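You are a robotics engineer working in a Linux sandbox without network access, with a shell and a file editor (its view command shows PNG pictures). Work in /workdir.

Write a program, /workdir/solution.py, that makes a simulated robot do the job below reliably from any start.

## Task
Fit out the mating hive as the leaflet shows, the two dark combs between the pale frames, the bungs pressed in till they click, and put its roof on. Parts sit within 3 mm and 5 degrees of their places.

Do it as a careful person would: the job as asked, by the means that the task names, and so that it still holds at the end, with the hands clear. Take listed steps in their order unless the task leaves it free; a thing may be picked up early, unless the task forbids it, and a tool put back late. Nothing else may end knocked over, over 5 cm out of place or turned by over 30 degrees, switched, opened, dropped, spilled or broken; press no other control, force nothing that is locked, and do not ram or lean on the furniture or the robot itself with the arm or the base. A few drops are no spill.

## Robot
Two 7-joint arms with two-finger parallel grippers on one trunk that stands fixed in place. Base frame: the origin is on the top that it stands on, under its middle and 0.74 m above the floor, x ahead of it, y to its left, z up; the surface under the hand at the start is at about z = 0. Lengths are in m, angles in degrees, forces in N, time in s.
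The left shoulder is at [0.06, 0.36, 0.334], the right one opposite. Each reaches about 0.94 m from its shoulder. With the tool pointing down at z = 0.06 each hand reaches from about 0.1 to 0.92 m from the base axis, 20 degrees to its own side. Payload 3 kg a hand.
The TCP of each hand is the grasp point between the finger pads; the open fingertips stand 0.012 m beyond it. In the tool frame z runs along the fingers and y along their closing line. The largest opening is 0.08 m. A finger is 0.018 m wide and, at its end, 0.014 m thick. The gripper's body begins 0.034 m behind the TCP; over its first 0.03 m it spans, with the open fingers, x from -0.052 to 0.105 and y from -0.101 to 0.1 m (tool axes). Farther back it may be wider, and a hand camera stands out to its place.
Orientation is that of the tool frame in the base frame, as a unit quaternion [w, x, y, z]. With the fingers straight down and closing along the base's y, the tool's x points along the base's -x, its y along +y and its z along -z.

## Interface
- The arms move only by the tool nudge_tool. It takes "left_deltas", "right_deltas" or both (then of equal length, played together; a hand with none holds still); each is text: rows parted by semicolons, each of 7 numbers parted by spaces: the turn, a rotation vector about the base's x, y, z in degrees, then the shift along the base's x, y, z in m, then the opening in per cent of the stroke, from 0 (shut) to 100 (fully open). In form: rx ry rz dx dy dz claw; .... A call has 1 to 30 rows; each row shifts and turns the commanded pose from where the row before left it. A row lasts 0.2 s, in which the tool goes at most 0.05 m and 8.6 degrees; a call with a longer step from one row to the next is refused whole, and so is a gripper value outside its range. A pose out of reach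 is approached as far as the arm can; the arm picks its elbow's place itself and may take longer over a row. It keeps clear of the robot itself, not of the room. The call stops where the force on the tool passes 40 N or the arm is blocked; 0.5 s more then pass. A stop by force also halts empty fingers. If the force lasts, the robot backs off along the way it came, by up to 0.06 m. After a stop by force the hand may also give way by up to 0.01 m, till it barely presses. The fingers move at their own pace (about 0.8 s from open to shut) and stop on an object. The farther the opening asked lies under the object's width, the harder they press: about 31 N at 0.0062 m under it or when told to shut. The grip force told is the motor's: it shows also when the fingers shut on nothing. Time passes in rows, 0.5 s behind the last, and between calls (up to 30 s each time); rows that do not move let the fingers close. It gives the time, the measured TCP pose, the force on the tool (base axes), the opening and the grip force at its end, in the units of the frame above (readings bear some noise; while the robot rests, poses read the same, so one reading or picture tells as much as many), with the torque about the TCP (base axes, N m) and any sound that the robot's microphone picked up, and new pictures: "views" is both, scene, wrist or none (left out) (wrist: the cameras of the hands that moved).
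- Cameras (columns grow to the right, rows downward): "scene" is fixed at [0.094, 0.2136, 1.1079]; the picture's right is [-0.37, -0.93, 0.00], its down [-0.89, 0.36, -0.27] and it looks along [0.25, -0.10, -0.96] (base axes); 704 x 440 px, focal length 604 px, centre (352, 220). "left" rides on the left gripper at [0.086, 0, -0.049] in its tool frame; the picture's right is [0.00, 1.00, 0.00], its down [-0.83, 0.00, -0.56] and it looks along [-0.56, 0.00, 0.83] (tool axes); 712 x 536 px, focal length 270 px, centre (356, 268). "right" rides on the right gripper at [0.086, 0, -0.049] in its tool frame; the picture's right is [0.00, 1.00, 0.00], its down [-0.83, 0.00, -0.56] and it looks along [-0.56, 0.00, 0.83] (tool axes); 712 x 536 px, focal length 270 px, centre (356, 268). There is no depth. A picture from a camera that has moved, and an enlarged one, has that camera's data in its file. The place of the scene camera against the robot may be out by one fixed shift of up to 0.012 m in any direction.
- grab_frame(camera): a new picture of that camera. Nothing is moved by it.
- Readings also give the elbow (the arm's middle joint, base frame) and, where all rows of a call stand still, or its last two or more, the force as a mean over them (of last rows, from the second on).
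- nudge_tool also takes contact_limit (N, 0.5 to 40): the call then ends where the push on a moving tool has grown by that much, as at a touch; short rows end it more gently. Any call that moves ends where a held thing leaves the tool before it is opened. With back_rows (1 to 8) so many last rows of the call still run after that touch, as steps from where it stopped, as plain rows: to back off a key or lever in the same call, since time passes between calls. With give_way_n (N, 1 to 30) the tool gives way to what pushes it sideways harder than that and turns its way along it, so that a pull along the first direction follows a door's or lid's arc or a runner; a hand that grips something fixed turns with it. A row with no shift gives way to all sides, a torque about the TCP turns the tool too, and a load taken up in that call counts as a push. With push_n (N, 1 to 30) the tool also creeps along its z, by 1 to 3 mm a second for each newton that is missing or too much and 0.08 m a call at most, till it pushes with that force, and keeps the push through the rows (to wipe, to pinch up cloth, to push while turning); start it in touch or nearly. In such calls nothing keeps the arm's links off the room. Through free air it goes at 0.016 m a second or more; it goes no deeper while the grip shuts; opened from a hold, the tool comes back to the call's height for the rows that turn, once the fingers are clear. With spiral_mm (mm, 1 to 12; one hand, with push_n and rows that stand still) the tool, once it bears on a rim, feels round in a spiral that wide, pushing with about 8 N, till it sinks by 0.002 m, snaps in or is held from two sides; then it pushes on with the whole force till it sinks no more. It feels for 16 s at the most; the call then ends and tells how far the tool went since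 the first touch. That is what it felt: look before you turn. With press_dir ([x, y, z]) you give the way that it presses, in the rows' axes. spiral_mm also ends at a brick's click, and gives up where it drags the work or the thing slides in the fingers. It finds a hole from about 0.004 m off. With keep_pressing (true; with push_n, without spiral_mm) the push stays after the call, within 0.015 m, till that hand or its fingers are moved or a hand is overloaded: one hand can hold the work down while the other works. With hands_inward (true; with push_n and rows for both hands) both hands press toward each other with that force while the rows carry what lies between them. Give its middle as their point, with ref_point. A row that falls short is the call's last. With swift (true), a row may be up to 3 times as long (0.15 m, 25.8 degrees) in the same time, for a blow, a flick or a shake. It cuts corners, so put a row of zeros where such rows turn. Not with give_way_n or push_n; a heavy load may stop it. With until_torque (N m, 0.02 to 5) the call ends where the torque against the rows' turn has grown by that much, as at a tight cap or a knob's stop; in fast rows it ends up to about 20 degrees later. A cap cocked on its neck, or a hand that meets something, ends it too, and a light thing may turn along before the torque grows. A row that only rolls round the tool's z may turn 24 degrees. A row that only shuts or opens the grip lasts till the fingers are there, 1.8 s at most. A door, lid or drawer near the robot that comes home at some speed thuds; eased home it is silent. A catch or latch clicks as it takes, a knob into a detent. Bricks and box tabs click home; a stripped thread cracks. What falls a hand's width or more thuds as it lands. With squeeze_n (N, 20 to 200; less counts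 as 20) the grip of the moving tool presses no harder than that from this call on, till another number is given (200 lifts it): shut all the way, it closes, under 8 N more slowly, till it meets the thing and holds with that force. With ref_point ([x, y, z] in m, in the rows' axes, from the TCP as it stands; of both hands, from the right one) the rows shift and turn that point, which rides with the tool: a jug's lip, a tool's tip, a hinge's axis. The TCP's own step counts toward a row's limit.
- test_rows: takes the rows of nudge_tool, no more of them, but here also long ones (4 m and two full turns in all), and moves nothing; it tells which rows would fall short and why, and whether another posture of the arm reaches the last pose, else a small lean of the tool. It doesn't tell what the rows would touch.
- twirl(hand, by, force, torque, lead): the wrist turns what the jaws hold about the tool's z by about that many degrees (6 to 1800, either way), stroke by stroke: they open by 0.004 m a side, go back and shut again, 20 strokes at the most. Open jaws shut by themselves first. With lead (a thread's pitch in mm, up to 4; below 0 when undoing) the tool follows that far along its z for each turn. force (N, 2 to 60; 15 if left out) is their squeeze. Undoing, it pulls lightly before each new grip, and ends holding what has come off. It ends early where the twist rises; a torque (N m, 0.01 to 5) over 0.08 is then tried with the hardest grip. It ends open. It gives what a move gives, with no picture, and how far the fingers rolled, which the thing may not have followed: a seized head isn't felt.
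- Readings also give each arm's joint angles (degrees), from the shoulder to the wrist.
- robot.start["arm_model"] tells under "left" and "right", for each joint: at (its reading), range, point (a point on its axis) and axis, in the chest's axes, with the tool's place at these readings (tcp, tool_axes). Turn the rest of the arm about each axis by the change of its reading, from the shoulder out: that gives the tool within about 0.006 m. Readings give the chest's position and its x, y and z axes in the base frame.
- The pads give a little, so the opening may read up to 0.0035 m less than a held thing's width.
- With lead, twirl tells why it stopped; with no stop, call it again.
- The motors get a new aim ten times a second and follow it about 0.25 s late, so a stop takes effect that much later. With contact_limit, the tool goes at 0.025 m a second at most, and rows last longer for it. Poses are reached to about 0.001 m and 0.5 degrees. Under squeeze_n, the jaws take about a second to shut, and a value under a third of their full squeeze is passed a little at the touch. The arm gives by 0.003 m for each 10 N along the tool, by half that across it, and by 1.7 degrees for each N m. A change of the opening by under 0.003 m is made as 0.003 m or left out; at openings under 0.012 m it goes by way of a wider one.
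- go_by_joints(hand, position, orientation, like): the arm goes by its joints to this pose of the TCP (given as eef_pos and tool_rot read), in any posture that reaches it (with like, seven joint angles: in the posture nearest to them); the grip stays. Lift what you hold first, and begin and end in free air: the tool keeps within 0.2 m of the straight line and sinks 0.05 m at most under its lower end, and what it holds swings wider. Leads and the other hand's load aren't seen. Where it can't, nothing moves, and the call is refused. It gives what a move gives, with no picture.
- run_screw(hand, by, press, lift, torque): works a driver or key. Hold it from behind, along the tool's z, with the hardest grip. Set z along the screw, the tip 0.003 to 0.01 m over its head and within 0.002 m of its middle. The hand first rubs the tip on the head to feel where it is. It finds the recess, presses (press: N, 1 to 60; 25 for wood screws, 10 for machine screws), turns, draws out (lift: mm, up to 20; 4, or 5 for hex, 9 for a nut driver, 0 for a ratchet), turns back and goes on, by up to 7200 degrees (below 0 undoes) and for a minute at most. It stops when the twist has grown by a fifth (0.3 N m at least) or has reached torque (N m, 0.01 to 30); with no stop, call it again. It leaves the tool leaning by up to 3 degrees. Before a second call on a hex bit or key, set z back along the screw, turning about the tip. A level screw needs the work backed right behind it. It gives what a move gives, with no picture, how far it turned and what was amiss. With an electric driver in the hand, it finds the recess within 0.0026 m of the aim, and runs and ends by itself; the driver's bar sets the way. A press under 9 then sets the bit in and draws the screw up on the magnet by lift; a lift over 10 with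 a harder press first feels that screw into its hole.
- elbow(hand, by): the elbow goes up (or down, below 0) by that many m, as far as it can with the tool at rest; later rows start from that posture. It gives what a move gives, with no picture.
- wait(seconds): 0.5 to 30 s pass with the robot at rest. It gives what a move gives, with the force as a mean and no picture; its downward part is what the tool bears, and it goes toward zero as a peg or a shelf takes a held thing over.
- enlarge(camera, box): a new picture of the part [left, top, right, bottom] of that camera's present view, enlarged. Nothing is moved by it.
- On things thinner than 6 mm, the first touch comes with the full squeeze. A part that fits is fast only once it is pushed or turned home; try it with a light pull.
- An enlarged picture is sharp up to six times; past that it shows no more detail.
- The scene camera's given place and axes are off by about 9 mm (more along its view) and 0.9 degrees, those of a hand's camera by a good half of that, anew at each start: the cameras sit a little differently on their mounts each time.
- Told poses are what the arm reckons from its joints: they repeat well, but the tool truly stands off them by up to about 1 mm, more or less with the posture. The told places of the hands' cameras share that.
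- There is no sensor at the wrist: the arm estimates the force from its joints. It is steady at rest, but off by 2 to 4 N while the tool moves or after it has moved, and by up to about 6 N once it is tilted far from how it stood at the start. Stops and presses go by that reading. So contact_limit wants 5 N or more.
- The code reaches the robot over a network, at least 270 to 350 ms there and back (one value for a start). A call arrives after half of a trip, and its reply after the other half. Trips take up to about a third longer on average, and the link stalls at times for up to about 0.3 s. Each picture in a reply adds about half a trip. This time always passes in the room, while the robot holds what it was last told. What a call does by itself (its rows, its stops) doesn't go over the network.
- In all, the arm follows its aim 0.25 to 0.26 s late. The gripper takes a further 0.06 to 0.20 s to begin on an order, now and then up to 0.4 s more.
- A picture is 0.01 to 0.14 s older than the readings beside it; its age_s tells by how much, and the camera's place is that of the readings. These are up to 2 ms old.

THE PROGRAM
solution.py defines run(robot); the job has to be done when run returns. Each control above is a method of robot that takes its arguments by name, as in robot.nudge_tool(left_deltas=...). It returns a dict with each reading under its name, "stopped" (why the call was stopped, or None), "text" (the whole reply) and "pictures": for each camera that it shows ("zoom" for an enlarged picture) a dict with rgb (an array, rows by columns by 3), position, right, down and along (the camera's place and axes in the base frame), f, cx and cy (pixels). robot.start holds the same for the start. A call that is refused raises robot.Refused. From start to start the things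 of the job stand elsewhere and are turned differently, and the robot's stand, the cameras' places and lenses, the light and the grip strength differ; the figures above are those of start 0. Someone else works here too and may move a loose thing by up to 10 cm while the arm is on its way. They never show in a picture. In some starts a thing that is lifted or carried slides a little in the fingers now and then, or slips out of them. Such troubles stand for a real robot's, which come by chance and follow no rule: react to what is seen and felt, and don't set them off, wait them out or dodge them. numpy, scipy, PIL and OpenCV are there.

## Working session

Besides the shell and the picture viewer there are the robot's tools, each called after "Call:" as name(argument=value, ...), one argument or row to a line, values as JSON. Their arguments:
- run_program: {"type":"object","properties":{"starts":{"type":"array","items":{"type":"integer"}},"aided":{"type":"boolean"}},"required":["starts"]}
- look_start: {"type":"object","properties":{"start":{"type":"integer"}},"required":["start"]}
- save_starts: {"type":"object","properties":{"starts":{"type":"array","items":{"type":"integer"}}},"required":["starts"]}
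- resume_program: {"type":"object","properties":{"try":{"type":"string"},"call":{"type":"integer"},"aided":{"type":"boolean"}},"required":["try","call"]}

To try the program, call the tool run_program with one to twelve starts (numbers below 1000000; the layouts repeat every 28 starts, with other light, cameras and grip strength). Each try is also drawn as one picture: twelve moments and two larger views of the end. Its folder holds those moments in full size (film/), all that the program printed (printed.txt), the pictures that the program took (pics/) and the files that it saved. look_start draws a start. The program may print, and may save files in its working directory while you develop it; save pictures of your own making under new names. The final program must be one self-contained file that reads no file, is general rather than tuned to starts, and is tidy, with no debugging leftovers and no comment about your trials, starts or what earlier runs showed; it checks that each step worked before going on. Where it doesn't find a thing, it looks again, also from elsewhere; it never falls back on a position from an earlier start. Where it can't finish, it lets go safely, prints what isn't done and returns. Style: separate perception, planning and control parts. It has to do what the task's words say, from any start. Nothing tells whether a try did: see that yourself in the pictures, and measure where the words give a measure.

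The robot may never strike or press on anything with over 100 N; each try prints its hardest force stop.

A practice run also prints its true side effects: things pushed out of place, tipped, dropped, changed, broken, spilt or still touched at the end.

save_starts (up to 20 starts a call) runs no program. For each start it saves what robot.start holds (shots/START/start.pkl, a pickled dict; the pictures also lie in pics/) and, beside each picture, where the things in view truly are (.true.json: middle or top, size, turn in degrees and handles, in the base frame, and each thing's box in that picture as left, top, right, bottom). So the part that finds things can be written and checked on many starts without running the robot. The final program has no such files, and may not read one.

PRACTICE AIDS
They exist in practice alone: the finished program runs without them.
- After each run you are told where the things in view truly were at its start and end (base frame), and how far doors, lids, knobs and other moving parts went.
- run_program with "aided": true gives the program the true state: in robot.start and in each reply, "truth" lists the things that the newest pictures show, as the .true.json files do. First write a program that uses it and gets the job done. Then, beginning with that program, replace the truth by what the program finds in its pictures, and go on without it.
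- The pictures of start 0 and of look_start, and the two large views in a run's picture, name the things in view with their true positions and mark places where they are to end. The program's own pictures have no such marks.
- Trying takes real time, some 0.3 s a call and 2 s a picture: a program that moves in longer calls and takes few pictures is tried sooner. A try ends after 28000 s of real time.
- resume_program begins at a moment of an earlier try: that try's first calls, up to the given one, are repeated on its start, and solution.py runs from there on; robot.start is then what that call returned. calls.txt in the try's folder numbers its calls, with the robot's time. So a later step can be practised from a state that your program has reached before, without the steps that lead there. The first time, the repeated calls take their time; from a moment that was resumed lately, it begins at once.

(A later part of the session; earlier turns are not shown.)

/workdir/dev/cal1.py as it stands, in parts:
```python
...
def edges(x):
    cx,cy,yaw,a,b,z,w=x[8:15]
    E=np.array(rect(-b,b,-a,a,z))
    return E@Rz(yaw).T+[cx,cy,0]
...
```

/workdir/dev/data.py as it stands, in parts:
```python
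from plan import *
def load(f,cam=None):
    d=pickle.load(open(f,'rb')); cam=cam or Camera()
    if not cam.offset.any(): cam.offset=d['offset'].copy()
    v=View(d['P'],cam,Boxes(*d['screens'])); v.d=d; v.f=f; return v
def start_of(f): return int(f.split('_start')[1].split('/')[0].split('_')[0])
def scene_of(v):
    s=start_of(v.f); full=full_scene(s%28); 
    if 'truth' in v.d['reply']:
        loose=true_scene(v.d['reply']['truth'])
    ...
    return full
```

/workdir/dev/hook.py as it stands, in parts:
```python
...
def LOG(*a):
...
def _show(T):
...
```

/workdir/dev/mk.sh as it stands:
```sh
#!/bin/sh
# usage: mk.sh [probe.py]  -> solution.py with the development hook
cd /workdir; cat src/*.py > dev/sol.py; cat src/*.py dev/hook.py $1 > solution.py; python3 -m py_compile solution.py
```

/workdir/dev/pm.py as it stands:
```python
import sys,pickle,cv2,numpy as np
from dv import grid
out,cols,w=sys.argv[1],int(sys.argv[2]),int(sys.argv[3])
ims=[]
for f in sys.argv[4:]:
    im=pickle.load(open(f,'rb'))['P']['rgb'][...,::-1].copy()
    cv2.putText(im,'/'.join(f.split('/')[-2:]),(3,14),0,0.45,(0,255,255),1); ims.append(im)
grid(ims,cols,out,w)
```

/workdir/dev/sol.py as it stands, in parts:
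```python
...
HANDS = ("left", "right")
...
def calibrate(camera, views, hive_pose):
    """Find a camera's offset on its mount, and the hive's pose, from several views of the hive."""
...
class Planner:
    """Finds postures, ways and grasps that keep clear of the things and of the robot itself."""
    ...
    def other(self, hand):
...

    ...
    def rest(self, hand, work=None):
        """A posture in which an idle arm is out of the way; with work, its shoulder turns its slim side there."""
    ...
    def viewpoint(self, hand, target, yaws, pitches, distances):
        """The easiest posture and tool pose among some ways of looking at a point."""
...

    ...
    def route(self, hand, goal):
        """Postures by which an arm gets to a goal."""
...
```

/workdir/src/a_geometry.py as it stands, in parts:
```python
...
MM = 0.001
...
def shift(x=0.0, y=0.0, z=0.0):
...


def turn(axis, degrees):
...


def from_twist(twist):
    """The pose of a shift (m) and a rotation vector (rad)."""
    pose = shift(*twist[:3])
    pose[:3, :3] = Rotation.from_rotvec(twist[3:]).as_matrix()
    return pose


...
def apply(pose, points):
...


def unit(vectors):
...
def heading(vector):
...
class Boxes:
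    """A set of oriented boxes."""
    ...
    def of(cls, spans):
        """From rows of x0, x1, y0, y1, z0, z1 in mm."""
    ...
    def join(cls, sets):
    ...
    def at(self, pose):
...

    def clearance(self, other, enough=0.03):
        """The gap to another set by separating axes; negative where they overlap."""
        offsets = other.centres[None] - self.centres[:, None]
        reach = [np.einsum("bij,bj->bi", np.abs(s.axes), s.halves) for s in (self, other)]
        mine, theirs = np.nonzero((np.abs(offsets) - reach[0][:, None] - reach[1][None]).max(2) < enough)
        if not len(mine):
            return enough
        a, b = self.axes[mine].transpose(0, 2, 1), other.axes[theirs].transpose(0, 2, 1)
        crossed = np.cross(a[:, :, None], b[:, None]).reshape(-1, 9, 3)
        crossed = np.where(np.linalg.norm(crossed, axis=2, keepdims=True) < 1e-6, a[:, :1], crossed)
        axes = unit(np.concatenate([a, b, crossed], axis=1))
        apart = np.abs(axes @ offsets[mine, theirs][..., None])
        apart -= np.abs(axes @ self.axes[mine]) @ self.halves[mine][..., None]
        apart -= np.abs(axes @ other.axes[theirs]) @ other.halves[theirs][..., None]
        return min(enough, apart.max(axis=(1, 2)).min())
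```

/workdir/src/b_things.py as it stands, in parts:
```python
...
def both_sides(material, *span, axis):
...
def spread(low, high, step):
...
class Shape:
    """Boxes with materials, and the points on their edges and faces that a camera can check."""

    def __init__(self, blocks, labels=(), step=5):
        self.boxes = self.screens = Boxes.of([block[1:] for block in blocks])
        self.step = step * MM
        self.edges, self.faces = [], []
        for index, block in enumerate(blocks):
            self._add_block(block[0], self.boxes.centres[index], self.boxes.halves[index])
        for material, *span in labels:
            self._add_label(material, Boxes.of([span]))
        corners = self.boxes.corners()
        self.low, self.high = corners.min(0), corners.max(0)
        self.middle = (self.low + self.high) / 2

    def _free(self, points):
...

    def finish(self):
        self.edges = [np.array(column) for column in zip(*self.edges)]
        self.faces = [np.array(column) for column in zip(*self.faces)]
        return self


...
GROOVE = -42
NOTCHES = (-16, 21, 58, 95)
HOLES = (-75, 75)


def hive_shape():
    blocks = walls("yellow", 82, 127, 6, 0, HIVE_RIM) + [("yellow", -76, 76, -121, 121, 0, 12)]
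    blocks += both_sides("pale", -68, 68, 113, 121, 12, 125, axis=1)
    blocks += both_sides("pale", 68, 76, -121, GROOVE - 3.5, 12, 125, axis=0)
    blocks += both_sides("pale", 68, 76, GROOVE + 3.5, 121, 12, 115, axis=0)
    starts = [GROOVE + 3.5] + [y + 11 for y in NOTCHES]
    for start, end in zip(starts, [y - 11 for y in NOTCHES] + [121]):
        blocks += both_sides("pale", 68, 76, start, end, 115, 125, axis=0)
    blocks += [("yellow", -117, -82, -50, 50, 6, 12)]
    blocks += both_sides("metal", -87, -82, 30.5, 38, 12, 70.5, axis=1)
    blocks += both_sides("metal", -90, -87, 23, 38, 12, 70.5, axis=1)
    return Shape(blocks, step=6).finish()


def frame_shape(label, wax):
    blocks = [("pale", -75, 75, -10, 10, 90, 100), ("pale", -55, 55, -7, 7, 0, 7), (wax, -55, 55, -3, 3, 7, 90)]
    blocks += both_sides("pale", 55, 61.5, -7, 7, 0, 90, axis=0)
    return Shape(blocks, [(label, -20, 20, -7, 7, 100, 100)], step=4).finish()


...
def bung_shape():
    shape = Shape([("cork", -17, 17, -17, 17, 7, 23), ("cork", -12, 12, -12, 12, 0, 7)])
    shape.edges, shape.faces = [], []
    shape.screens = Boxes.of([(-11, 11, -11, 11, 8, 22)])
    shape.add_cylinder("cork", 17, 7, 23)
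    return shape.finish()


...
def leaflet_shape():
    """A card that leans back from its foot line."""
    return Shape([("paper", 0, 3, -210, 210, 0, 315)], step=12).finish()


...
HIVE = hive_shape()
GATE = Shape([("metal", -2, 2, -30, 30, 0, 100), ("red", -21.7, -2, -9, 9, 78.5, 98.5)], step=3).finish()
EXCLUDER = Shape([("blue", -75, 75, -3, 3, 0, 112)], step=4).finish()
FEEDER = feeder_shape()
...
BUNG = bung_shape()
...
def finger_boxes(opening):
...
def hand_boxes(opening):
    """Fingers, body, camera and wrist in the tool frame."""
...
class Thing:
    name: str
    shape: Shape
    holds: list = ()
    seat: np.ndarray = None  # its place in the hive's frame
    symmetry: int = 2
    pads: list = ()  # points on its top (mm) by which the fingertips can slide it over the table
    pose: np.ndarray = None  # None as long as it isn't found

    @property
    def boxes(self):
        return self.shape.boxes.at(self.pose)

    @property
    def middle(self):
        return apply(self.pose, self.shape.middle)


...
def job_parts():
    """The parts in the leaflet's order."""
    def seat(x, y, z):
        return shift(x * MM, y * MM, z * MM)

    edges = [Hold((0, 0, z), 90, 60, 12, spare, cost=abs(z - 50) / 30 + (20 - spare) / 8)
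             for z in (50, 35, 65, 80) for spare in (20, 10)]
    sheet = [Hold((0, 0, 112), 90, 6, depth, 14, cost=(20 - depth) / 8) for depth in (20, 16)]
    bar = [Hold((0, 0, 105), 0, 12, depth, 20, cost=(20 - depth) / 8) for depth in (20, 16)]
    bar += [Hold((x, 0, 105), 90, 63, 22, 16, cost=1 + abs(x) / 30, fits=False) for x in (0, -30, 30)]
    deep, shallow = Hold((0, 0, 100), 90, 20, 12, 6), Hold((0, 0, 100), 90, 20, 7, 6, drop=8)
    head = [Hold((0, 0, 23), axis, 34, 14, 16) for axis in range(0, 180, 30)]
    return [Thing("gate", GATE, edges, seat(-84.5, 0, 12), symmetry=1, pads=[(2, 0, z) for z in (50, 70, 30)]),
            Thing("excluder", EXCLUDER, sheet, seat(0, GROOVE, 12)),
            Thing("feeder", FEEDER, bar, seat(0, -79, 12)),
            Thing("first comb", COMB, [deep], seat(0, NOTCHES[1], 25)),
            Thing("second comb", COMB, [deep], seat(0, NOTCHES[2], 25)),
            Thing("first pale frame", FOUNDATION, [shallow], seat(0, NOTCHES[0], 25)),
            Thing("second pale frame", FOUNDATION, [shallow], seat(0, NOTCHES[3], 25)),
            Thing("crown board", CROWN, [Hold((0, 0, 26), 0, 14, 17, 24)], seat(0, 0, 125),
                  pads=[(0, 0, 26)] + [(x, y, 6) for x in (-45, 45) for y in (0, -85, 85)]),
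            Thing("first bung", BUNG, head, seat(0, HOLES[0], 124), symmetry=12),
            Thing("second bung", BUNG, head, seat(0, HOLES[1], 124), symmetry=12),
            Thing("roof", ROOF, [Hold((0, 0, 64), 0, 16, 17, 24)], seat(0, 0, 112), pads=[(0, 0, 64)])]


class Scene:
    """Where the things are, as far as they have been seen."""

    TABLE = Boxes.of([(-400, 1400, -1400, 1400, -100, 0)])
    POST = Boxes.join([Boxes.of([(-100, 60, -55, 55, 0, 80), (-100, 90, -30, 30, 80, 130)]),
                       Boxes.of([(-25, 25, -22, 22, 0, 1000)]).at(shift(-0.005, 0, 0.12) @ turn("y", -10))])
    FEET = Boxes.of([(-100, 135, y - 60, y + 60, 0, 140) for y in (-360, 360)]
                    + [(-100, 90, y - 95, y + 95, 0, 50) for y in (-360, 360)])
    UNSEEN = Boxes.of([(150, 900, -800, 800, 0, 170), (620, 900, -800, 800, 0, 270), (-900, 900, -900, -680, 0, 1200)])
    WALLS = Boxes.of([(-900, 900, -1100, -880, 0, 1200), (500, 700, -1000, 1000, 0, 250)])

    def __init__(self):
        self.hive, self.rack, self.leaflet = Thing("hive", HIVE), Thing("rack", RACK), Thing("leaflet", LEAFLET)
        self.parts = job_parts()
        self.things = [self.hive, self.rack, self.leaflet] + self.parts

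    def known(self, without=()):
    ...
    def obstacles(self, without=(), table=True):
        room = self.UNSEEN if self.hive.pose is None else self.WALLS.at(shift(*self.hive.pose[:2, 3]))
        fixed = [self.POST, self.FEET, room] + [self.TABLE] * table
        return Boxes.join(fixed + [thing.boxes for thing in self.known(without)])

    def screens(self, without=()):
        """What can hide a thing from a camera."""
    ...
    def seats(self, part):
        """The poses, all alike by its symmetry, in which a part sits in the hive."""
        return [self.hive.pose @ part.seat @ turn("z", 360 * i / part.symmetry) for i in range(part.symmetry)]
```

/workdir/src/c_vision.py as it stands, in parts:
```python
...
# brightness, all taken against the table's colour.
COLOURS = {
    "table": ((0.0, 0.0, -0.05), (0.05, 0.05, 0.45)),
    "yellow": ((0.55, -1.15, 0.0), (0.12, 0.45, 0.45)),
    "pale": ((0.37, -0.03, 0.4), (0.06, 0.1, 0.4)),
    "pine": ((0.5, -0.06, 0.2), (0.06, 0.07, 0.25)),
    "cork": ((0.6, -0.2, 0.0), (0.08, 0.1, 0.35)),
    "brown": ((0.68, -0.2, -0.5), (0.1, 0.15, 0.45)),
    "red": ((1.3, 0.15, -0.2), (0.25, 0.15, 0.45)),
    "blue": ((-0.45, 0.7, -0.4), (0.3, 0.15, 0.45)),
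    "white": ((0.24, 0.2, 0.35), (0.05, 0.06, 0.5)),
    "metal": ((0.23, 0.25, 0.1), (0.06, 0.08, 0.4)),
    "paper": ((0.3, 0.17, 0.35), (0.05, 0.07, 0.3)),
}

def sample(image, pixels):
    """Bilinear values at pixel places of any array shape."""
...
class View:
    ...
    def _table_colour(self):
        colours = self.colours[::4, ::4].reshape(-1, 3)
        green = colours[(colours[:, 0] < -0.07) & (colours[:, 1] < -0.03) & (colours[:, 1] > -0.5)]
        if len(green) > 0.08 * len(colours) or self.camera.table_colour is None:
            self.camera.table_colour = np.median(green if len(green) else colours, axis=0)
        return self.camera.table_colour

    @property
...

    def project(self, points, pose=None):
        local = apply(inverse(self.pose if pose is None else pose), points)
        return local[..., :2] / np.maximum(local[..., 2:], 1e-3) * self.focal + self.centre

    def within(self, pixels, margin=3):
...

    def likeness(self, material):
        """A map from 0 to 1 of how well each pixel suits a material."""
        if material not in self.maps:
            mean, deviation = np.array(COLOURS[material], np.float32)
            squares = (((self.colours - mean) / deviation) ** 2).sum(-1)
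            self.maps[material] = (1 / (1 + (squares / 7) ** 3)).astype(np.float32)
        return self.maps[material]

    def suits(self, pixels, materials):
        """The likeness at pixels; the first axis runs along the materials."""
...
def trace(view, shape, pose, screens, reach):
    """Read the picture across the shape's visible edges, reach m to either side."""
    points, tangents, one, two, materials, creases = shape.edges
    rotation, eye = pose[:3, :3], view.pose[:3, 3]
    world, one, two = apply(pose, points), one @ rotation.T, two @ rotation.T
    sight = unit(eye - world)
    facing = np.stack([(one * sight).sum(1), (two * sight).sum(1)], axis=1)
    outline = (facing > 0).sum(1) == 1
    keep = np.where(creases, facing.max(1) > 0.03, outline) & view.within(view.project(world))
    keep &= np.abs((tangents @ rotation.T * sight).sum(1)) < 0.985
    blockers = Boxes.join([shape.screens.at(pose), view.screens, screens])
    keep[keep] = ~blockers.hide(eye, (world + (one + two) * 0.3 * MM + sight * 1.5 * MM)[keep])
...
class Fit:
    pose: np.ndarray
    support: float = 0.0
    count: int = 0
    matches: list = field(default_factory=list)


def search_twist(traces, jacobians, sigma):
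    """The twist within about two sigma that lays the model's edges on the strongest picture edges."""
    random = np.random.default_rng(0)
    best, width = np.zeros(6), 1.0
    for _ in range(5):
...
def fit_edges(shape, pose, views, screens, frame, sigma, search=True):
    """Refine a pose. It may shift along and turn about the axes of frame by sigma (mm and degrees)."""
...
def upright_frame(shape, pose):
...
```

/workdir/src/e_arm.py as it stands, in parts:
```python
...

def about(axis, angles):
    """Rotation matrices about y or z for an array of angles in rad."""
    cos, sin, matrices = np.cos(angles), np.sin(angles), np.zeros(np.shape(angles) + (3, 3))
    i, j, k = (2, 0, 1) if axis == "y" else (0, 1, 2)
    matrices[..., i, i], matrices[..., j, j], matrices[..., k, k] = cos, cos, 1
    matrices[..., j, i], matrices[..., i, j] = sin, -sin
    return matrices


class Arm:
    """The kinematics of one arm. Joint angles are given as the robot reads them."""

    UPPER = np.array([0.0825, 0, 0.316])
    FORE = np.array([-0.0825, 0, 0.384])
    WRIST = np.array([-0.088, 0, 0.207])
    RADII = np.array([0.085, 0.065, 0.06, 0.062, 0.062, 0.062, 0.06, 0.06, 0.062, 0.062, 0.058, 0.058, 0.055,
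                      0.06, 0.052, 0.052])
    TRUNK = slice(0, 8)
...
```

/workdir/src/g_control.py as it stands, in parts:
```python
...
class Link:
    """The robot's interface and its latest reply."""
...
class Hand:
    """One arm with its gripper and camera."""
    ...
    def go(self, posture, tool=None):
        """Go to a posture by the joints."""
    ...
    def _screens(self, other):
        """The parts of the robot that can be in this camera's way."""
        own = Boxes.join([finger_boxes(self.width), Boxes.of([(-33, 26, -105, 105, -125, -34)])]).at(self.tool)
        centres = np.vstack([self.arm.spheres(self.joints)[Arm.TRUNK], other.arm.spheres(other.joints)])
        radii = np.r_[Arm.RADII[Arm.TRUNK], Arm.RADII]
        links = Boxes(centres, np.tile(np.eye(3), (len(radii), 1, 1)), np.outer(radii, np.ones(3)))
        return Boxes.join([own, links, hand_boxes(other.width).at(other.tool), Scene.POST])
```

View /workdir/dev/a.jpg

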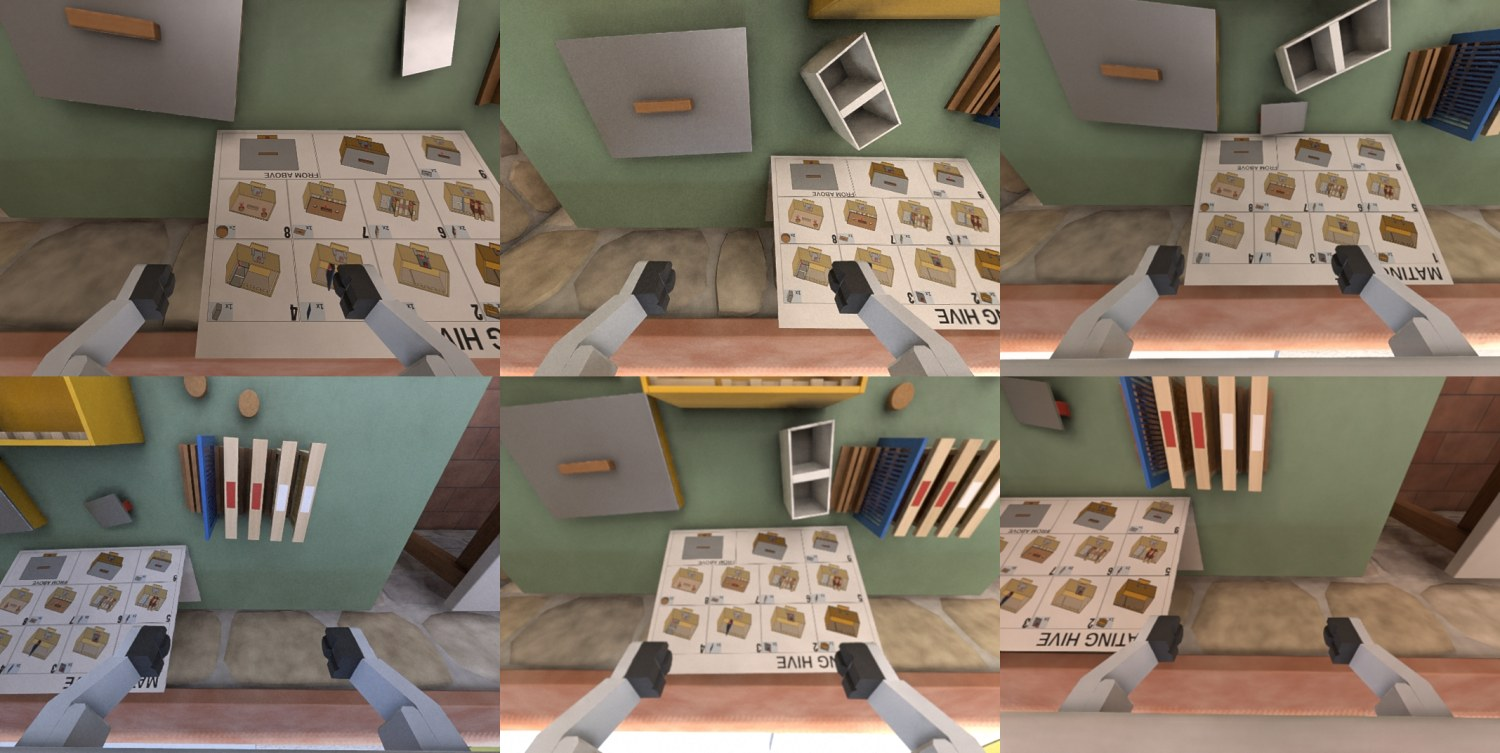

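```bash
cd /workdir
python3 - <<'E'
import re
p='src/a_geometry.py'; s=open(p).read()
s=s.replace('''    def clearance(self, other, enough=0.03):''','''    def ranges(self, eye, rays):
        """How far unit rays go from the eye before they meet a box."""
        ranges = np.full(len(rays), np.inf)
        for centre, axes, half in zip(self.centres, self.axes, self.halves):
            toward = centre - eye
            near = np.nonzero(rays @ toward > np.sqrt(max(toward @ toward - half @ half, 0)))[0]
            one, two = ((toward @ axes + sign * half) / (rays[near] @ axes + 1e-12) for sign in (-1, 1))
            enter, leave = np.minimum(one, two).max(1), np.maximum(one, two).min(1)
            ranges[near] = np.minimum(ranges[near], np.where((enter < leave) & (enter > 0), enter, np.inf))
        return ranges

    def grown(self, margin):
        return Boxes(self.centres, self.axes, self.halves + margin)

    def clearance(self, other, enough=0.03):''')
open(p,'w').write(s)

p='src/b_things.py'; s=open(p).read()
s=s.replace('''    def __init__(self, blocks, labels=(), step=5):
        self.boxes = self.screens = Boxes.of([block[1:] for block in blocks])
        self.step = step * MM
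''','''    def __init__(self, blocks, labels=(), step=5, rests=(np.eye(4),), symmetry=2):
        self.boxes = self.screens = Boxes.of([block[1:] for block in blocks])
        self.step, self.material = step * MM, blocks[0][0]
        self.rests, self.symmetry = rests, symmetry
        main = Boxes.of([block[1:] for block in blocks if block[0] == self.material]).corners()
        self.extent = main.min(0), main.max(0)
''')
s=s.replace('''        corners = self.boxes.corners()
        self.low, self.high = corners.min(0), corners.max(0)
        self.middle = (self.low + self.high) / 2
''','''        self.middle = np.mean(self.extent, axis=0)
''')
s=s.replace('''    def finish(self):
        self.edges = [np.array(column) for column in zip(*self.edges)]
        self.faces = [np.array(column) for column in zip(*self.faces)]
        return self
''','''    def _surround(self):
        """Points just outside the outline, each with the normals of the two faces that meet there."""
        half, axes, rows = np.ptp(self.extent, axis=0) / 2, np.eye(3), []
        for k, a, b in itertools.product(range(3), (-1, 1), (-1, 1)):
            one, two = a * axes[(k + 1) % 3], b * axes[(k + 2) % 3]
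            rows += [(self.middle + (one + two) * (half + 5 * MM) + along * axes[k], one, two)
                     for along in spread(-half[k], half[k], half.max() / 2)]
        return rows

    def _patches(self):
        """A few face points of each material, with the tops and the outer sides first."""
        random, rows = np.random.default_rng(0), []
        outer = [face for face in self.faces if face[1] @ (face[0] - self.middle) > 0 or face[1][2] > 0]
        for material, top in sorted({(face[2], face[1][2] > 0) for face in outer}):
            faces = [face for face in outer if (face[2], face[1][2] > 0) == (material, top)]
            rows += [faces[i] for i in random.permutation(len(faces))[:30 if material == self.material else 10]]
        return rows

    def finish(self):
        self.edges, self.patches, self.surround = ([np.array(column) for column in zip(*rows)]
                                                   for rows in (self.edges, self._patches(), self._surround()))
        return self
''')
s=s.replace('''    blocks += both_sides("pale", -68, 68, 113, 121, 12, 125, axis=1)
    blocks += both_sides("pale", 68, 76, -121, GROOVE - 3.5, 12, 125, axis=0)
    blocks += both_sides("pale", 68, 76, GROOVE + 3.5, 121, 12, 115, axis=0)''','''    blocks += both_sides("liner", -68, 68, 113, 121, 12, 125, axis=1)
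    blocks += both_sides("liner", 68, 76, -121, GROOVE - 3.5, 12, 125, axis=0)
    blocks += both_sides("liner", 68, 76, GROOVE + 3.5, 121, 12, 115, axis=0)''')
s=s.replace('both_sides("pale", 68, 76, start, end, 115, 125, axis=0)','both_sides("liner", 68, 76, start, end, 115, 125, axis=0)')
s=s.replace("return Shape(blocks, step=6).finish()\n\n\ndef frame_shape","return Shape(blocks, step=6, symmetry=1).finish()\n\n\ndef frame_shape")
s=s.replace("100, 100)], step=4).finish()","100, 100)], step=4, rests=IN_RACK).finish()")
s=s.replace('''("cork", -12, 12, -12, 12, 0, 7)])''','''("cork", -12, 12, -12, 12, 0, 7)], symmetry=12)''')
s=s.replace('''    return Shape([("paper", 0, 3, -210, 210, 0, 315)], step=12).finish()''','''    return Shape([("paper", 0, 3, -210, 210, 0, 315)], step=12, rests=[turn("y", 33)], symmetry=1).finish()


def gate_shape():
    """It lies tilted on its knob, or flat with the knob up."""
    rests = [shift(z=1.9 * MM) @ turn("y", -75.9), shift(z=2 * MM) @ turn("y", 90)]
    blocks = [("metal", -2, 2, -30, 30, 0, 100), ("red", -21.7, -2, -9, 9, 78.5, 98.5)]
    return Shape(blocks, step=3, rests=rests, symmetry=1).finish()''')
s=re.sub(r'GATE = Shape.*\n','GATE = gate_shape()\n',s)
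s=s.replace('0, 112)], step=4).finish()','0, 112)], step=4, rests=IN_RACK).finish()')
s=s.replace("HOLES = (-75, 75)\n","HOLES = (-75, 75)\nIN_RACK = [shift(z=8 * MM)]\n")
s=s.replace("    symmetry: int = 2\n","").replace(", symmetry=1, pads",", pads").replace(", symmetry=12),\n            Thing","),\n            Thing")
s=s.replace('''        return [self.hive.pose @ part.seat @ turn("z", 360 * i / part.symmetry) for i in range(part.symmetry)]''','''        return [self.hive.pose @ part.seat @ turn("z", angle) for angle in range(0, 360, 360 // part.shape.symmetry)]''')
open(p,'w').write(s)

p='src/c_vision.py'; s=open(p).read()
a=s.index('COLOURS = {'); b=s.index('}\n',a)
s=s[:a]+'''COLOURS = {
    "yellow": ((0.42, -0.85, -0.25), (0.06, 0.2, 0.35)),
    "liner": ((0.38, -0.25, -0.3), (0.07, 0.17, 0.4)),
    "pale": ((0.26, -0.05, 0.1), (0.04, 0.07, 0.45)),
    "pine": ((0.33, -0.06, 0.15), (0.03, 0.04, 0.25)),
    "cork": ((0.39, -0.19, -0.2), (0.045, 0.055, 0.35)),
    "brown": ((0.45, -0.22, -0.8), (0.08, 0.15, 0.45)),
    "red": ((0.85, 0.0, -0.3), (0.14, 0.06, 0.45)),
    "blue": ((-0.22, 0.55, -0.4), (0.15, 0.11, 0.45)),
    "white": ((0.145, 0.14, 0.2), (0.028, 0.035, 0.45)),
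    "metal": ((0.14, 0.17, 0.1), (0.03, 0.045, 0.45)),
    "paper": ((0.17, 0.14, 0.35), (0.028, 0.035, 0.3)),
'''+s[b:]
s=s.replace('''        green = colours[(colours[:, 0] < -0.07) & (colours[:, 1] < -0.03) & (colours[:, 1] > -0.5)]
        if len(green) > 0.08 * len(colours) or self.camera.table_colour is None:
            self.camera.table_colour = np.median(green if len(green) else colours, axis=0)
        return self.camera.table_colour
''','''        if self.camera.table_colour is None:
            red, blue = colours[:, 0], colours[:, 1]
            greenness = -(red + blue) * (np.abs(red - blue) < 0.35) * (red < 0.05)
            self.camera.table_colour = np.median(colours[greenness >= np.percentile(greenness, 80)], axis=0)
        table = colours[np.linalg.norm((colours - self.camera.table_colour)[:, :2], axis=1) < 0.06]
        if len(table) > 0.08 * len(colours):
            self.camera.table_colour = np.median(table, axis=0)
        return self.camera.table_colour
''')
s=s.replace('''    def likeness(self, material):''','''    def open_to(self, screens):
        """A test of which points are in the picture and not behind the screens or the robot."""
        grid = np.stack(np.meshgrid(*(np.arange(0, size + 3, 3) for size in self.size)), axis=-1)
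        rays = unit(np.dstack([(grid - self.centre) / self.focal, np.ones(grid.shape[:2])]) @ self.pose[:3, :3].T)
        ranges = Boxes.join([screens, self.screens]).ranges(self.eye, rays.reshape(-1, 3)).reshape(grid.shape[:2])

        def test(points, pixels):
            index = np.rint(np.clip(pixels, 0, self.size - 1) / 3).astype(int)
            distances = np.linalg.norm(points - self.eye, axis=-1)
            return self.within(pixels) & (distances + 4 * MM < ranges[index[..., 1], index[..., 0]])
        return test

    def likeness(self, material):''')
s=s.replace('''    def project(self, points, pose=None):''','''    @property
    def eye(self):
        return self.pose[:3, 3]

    def project(self, points, pose=None):''')
s=s.replace("rotation, eye = pose[:3, :3], view.pose[:3, 3]","rotation, eye = pose[:3, :3], view.eye")
open(p,'w').write(s)
E
cat > src/d_detect.py <<'E'
class Search:
    """Looks for one shape in some views, by its colours first and then by its edges."""

    def __init__(self, shape, views, screens):
        self.shape, self.views, self.screens = shape, views, screens
        self.tests = [view.open_to(screens) for view in views]

    def colour_scores(self, poses):
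        """For each pose, how well the shape's colours are there and its main colour is not all round it."""
        points, normals, materials = self.shape.patches
        around, one, two = self.shape.surround
        sums, counts = np.zeros((2, len(poses))), np.zeros((2, len(poses)))
        rotations, places = poses[:, :3, :3], poses[:, None, :3, 3]
        for view, test in zip(self.views, self.tests):
            eyes = (view.eye - places) @ rotations
            facing = (unit(eyes - points) * normals).sum(2) > 0.15
            outline = (((eyes - around) * one).sum(2) > 0) != (((eyes - around) * two).sum(2) > 0)
            for row, (local, used) in enumerate(((points, facing), (around, outline))):
                world = local @ rotations.transpose(0, 2, 1) + places
                pixels = view.project(world)
                used = used & test(world, pixels)
                values = (1 - sample(view.likeness(self.shape.material), pixels) if row
                          else view.suits(pixels.transpose(1, 0, 2), materials).T)
                sums[row] += (values * used).sum(1)
                counts[row] += used.sum(1)
        inside, outside = (sums + [[1.5], [2.0]]) / (counts + [[5.0], [3.0]])
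        return inside * outside

    def _seeds(self, rest, low, high):
        """Poses on a grid, wherever the views show the shape's main colour at its middle."""
        middle = apply(rest, self.shape.middle)
        step = np.clip(np.median(np.ptp(self.shape.extent, axis=0)) / 8, 7 * MM, 20 * MM)
        spots = np.dstack(np.meshgrid(*(np.arange(a, b, step) for a, b in zip(low, high)), middle[2]))
        votes, voters = np.zeros((2,) + spots.shape[:2])
        for view, test in zip(self.views, self.tests):
            pixels = view.project(spots)
            seen = test(spots, pixels).astype(np.float32)
            votes += cv2.dilate(sample(view.likeness(self.shape.material), pixels) * seen, np.ones((5, 5)))
            voters += seen
        spots = spots[votes > 0.5 * np.maximum(voters, 1)]
        turns = [turn("z", yaw) @ shift(*-middle) @ rest for yaw in range(0, 360 // self.shape.symmetry, 15)]
        poses = np.tile(turns, (len(spots), 1, 1))
        poses[:, :3, 3] += np.repeat(spots, len(turns), axis=0)
        return poses

    def _climb(self, pose):
        """The pose near a seed whose colours suit best."""
        random, middle = np.random.default_rng(0), apply(pose, self.shape.middle)
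        for width in (1.0, 0.4):
            twists = width * random.standard_normal((120, 3)) * (6 * MM, 6 * MM, np.radians(6))
            moves = np.tile(np.eye(4), (len(twists), 1, 1))
            moves[:, :3, :3], moves[:, :2, 3] = about("z", twists[:, 2]), twists[:, :2]
            poses = shift(*middle) @ moves @ shift(*-middle) @ pose
            pose = poses[self.colour_scores(poses).argmax()]
        return pose

    def settle(self, pose, sigma):
        """Fit the edges from a pose and rate the result by edges and colours."""
        fit = fit_edges(self.shape, pose, self.views, self.screens, upright_frame(self.shape, pose), sigma)
        fit.colour = self.colour_scores(fit.pose[None])[0]
        return fit

    def best(self, low, high, sigma):
        """The best fit of the shape, lying as it can, with its middle in a rectangle of the table."""
        poses = np.concatenate([self._seeds(rest, low, high) for rest in self.shape.rests])
        scores = np.concatenate([self.colour_scores(poses[i:i + 4000]) for i in range(0, len(poses), 4000)] or [[]])
        corners = np.array([self.shape.extent[0], self.shape.extent[1]]) @ poses[:, :3, :3].transpose(0, 2, 1)
        corners += poses[:, None, :3, 3]
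        fits = [Fit(np.eye(4))]
        while len(fits) < 7 and scores.max(initial=0) > max(0.2, 0.7 * max(fit.quality for fit in fits)):
            index = scores.argmax()
            scores[np.linalg.norm(corners - corners[index], axis=2).max(1) < 0.025] = 0
            fit = self.settle(self._climb(poses[index]), sigma)
            fits.append(fit if self.shape.screens.at(fit.pose).clearance(self.screens) > -12 * MM else Fit(fit.pose))
        return max(fits, key=lambda fit: fit.quality)


E
python3 - <<'E'
p='/workdir/src/c_vision.py'; s=open(p).read()
s=s.replace('''    matches: list = field(default_factory=list)
''','''    matches: list = field(default_factory=list)
    colour: float = 0.0

    @property
    def quality(self):
        return self.support * self.colour * self.count / (self.count + 8)
''')
open(p,'w').write(s)
p='/workdir/src/e_arm.py'; s=open(p).read()
a=s.index('def about('); b=s.index('class Arm:')
f=s[a:b]; s=s[:a]+s[b:]; open(p,'w').write(s)
p='/workdir/src/a_geometry.py'; s=open(p).read()
s=s.replace('def from_twist(',f+'def from_twist(',1); open(p,'w').write(s)
E
cd dev; sh build.sh; cat > det.py <<'E'
from data import *
ORDER=['hive','leaflet','roof','excluder','first comb','second comb','first pale frame','second pale frame','rack','crown board','feeder','first bung','second bung','gate']
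def err(t,pose,true):
    best=None
    for o in true.things:
        if o.shape is t.shape and o.pose is not None:
            d=(apply(pose,t.shape.middle)-o.middle)*1e3; k=360/t.shape.symmetry if t.shape is not BUNG else 1e-3
            a=(heading(pose[:,1])-heading(o.pose[:,1])+k/2)%k-k/2
            if best is None or np.linalg.norm(d)<np.linalg.norm(best[0]): best=d,a
    return best
if __name__=='__main__':
  for run in sys.argv[1:]:
    vs=[load(f) for f in sorted(glob.glob(run+'/v00[34].pkl'))]; true=scene_of(vs[0]); sc=Scene(); by={t.name:t for t in sc.things}; out=[];t0=time.time()
    for v in vs: v.screens=v.screens.grown(0.004)
    for n in ORDER:
        t=by[n]; fit=Search(t.shape,vs,sc.screens()).best((0.08,-0.8),(0.95,0.8),(5,5,1,.3,.3,3))
        d,a=err(t,fit.pose,true); bad=np.linalg.norm(d)>15 or abs(a)>6
        out.append(f"{n.split()[-1][:4]} {fit.support:.2f} {fit.colour:.2f}"+(f" BAD {d.round()} {a:.0f}" if bad else ''))
        if fit.quality>0.15: t.pose=fit.pose
    print(run[-7:],f'{time.time()-t0:.0f}s','|'.join(out),flush=True)
E
python3 det.py ../runs/014_start{0,16,9}
```

```text
_start0 10s hive 0.62 0.70|leaf 0.59 0.36 BAD [-4.  1.  0.] -137|roof 0.87 0.75|excl 0.85 0.75|comb 0.98 0.74|comb 0.96 0.72|fram 0.78 0.47|fram 0.71 0.54 BAD [ 204. -497.   -0.] -6|rack 0.69 0.61|boar 0.82 0.78|feed 0.68 0.59 BAD [38. 31. -0.] -87|bung 1.00 0.83|bung 0.95 0.79|gate 0.64 0.59 BAD [-57. 653.   0.] -7
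start16 11s hive 0.87 0.66|leaf 0.27 0.52 BAD [-18. 109.  -0.] -139|roof 0.88 0.83|excl 0.88 0.65|comb 0.98 0.73|comb 0.76 0.64|fram 0.68 0.56|fram 0.60 0.55|rack 0.67 0.75|boar 0.77 0.73|feed 0.74 0.75 BAD [ 24. -48.  -0.] 88|bung 0.80 0.65|bung 0.65 0.65|gate 0.89 0.63
_start9 12s hive 0.69 0.71|leaf 0.28 0.61 BAD [-73.   8.  -0.] 7|roof 0.15 0.57 BAD [-10.   1.   0.] -46|excl 0.67 0.56|comb 0.72 0.54|comb 0.80 0.65|fram 0.70 0.58|fram 0.62 0.62|rack 0.41 0.54 BAD [ 33. 512.   0.] -9|boar 0.96 0.85|feed 0.75 0.72|bung 0.77 0.82|bung 0.65 0.73|gate 0.76 0.53 BAD [-102.   21.    0.] -159
```

```bash
cd /workdir; python3 - <<'E'
p='src/b_things.py'; s=open(p).read()
s=s.replace('''        room = self.UNSEEN if self.hive.pose is None else self.WALLS.at(shift(*self.hive.pose[:2, 3]))
        fixed = [self.POST, self.FEET, room] + [self.TABLE] * table
''','''        walls = self.WALLS.at(shift(0.35, 0.2) if self.hive.pose is None else shift(*self.hive.pose[:2, 3]))
        fixed = [self.POST, self.FEET, walls] + [self.TABLE] * table + [self.UNSEEN] * (self.leaflet.pose is None)
''')
s=s.replace(", (620, 900, -800, 800, 0, 270), (-900, 900, -900, -680, 0, 1200)])",", (620, 900, -800, 800, 0, 270)])")
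open(p,'w').write(s)
p='src/g_control.py'; s=open(p).read()
s=s.replace("own = Boxes.join([finger_boxes(self.width), Boxes.of(","own = Boxes.join([finger_boxes(self.width).grown(MM), Boxes.of(")
s=s.replace("hand_boxes(other.width).at(other.tool), Scene.POST])","hand_boxes(other.width).at(other.tool), Scene.POST, Scene.FEET])")
open(p,'w').write(s)
E
cat > /tmp/probe.py <<'E'
def run(robot):
    link=Link(robot); hands=[Hand(link,h) for h in HANDS]; sc=Scene(); P=Planner(sc,hands); L,R=hands
    def travel(h,goal,tool=None):
        W=P.route(h,goal)
        for q in W[:-1]: h.go(q)
        h.go(W[-1],tool); LOG('  legs',len(W),'dq',np.abs(h.joints-goal).max().round(1))
    def look(h): return h.look(P.other(h))
    for h in hands:
        side=np.sign(h.arm.shoulder[1])
        travel(h,*P.viewpoint(h,(0.34,0.33*side,0),(0,),(0,),(0.58,)))
    V=[look(h) for h in hands]
    fit=max((Search(HIVE,[v],sc.screens()).best((0.15,-0.5),(0.6,0.5),(6,6,3,.5,.5,3)) for v in V),key=lambda f:f.quality)
    sc.hive.pose=fit.pose; LOG(_show(fit.pose),fit.support,fit.colour)
    for h in hands:
        o=P.other(h); travel(o,P.rest(o)); vs=[]
        c=apply(sc.hive.pose,[0,0,.08]); az=heading(c-h.arm.shoulder); side=np.sign(h.arm.shoulder[1])
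        for sw,pit in ((-70*side,(15,25,5)),(0,(30,40,20)),(70*side,(20,10,30))):
            travel(h,*P.viewpoint(h,c,[az+sw+d for d in (0,-20,20)],pit,(0.34,0.42,0.5))); vs.append(look(h))
        travel(h,*P.viewpoint(h,apply(sc.hive.pose,[.22,.15*side,0]),range(0,360,45),(0,),(0.45,))); vs.append(look(h))
        sc.hive.pose=calibrate(h.camera,vs+[V[hands.index(h)]],sc.hive.pose); LOG(_show(sc.hive.pose),h.camera.offset*1000)
E
sh dev/mk.sh /tmp/probe.py
```

```text
(no output)
```

Call:
run_program(
  starts=[9],
  aided=true,
)

```text
start 9: the program ran to its end; ended at 36 s after 22 calls; force stops 0; side effects: none; picture: runs/015_start9/film.png
truly, at the start (base frame, m): foundation frame middle [0.461, 0.16, 0.058], turned -81.0 degrees; comb frame middle [0.474, 0.081, 0.058], turned -81.0 degrees; comb frame middle [0.48, 0.041, 0.058], turned -81.0 degrees; foundation frame middle [0.467, 0.12, 0.058], turned -81.0 degrees; queen excluder middle [0.486, 0.002, 0.064], turned -81.0 degrees; entrance gate middle [0.552, -0.29, 0.004], turned 1.0 degrees; syrup feeder middle [0.437, -0.241, 0.053], turned -156.0 degrees; crown board middle [0.194, -0.519, 0.013], turned 12.0 degrees; hive roof middle [0.469, -0.553, 0.032], turned -95.0 degrees; cork bung middle [0.335, -0.024, 0.012], turned -97.0 degrees; cork bung middle [0.254, 0.058, 0.012], turned -32.0 degrees; leaflet middle [0.684, -0.25, 0.133], turned -90.0 degrees; frame rack middle [0.477, 0.061, 0.014], turned -81.0 degrees; mating hive middle [0.258, -0.25, 0.069], turned -90.0 degrees
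truly, at the end (base frame, m): foundation frame middle [0.461, 0.16, 0.058], turned -81.0 degrees; comb frame middle [0.474, 0.081, 0.058], turned -81.0 degrees; comb frame middle [0.48, 0.041, 0.058], turned -81.0 degrees; foundation frame middle [0.467, 0.12, 0.058], turned -81.0 degrees; queen excluder middle [0.486, 0.002, 0.064], turned -81.0 degrees; entrance gate middle [0.552, -0.29, 0.004], turned 1.0 degrees; syrup feeder middle [0.437, -0.241, 0.053], turned -156.0 degrees; crown board middle [0.194, -0.519, 0.013], turned 12.0 degrees; hive roof middle [0.469, -0.553, 0.032], turned -95.0 degrees; cork bung middle [0.335, -0.024, 0.012], turned -97.0 degrees; cork bung middle [0.254, 0.058, 0.012], turned -32.0 degrees; leaflet middle [0.684, -0.25, 0.133], turned -90.0 degrees; mating hive middle [0.258, -0.25, 0.069], turned -90.0 degrees
```

```bash
cd /workdir; cat runs/015_start9/log.txt; python3 dev/pm.py dev/a.jpg 3 1800 $(ls runs/015_start9/v0*.pkl | tail -8)
```

```text
#1 t=2.3 go_by l n=1  p=[383.  329.7 490.6] F=[-1.6  0.3 -2.4] w=79.9  
  legs 1 dq 0.4
#2 t=4.7 go_by r n=1  p=[ 383.8 -330.5  490.2] F=[-2.3 -0.2  2.2] w=79.9  
  legs 1 dq 2.6
#3 t=4.7 grab_frame left
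#4 t=4.7 grab_frame right
[ 270.1 -247.7   -2.4] [-0.04  0.15 -0.05] 0.94824946 0.6662565193147406
#5 t=9.1 go_by r n=1  p=[ 379.7 -698.1  413.8] F=[-0.6  2.2  1.8] w=79.9  
  legs 1 dq 1.5
#6 t=11.9 go_by l n=1  p=[ 303.7 -189.9  323.3] F=[-0.9  1.7  0.1] w=79.9  
  legs 1 dq 2.3
#7 t=11.9 grab_frame left
#8 t=14.1 go_by l n=1  p=[272.6 -79.5 454.9] F=[-2.  -0.1 -0.6] w=79.9  
  legs 1 dq 2.7
#9 t=14.1 grab_frame left
#10 t=17.3 go_by l n=1  p=[ 268.8 -248.3  332.3] F=[-2.  -0.3 -0.8] w=79.9  
  legs 1 dq 2.1
#11 t=17.3 grab_frame left
#12 t=20.0 go_by l n=1  p=[521.  -67.3 357.4] F=[-3.1 -0.2 -1.2] w=79.9  
  legs 1 dq 0.8
#13 t=20.0 grab_frame left
[ 275.3 -249.5    0. ] [ 0.    0.   -0.03] [ 3.28  5.5   9.85  9.41 -0.86  0.89]
#14 t=24.0 go_by l n=1  p=[380.  359.6 413.6] F=[-0.7 -0.1 -1.2] w=79.9  
  legs 1 dq 0.3
#15 t=27.0 go_by r n=1  p=[ 261.4 -311.9  488.2] F=[-0.5  1.2  2.1] w=79.9  
  legs 1 dq 0.1
#16 t=27.0 grab_frame right
#17 t=29.2 go_by r n=1  p=[ 208.  -322.7  480.8] F=[-0.1  1.   0.7] w=79.9  
  legs 1 dq 0.2
#18 t=29.2 grab_frame right
#19 t=32.4 go_by r n=1  p=[ 261.2 -243.9  413.2] F=[-2.1 -0.1  1.1] w=79.9  
  legs 1 dq 0.3
#20 t=32.4 grab_frame right
#21 t=35.1 go_by r n=1  p=[ 494.8 -443.3  360.9] F=[0.9 3.  2. ] w=79.9  
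  legs 1 dq 1.1
#22 t=35.1 grab_frame right
[ 275.2 -249.3   -0. ] [0.   0.   0.01] [-4.32  2.29 -2.32 -5.84  5.66 -0.83]
```

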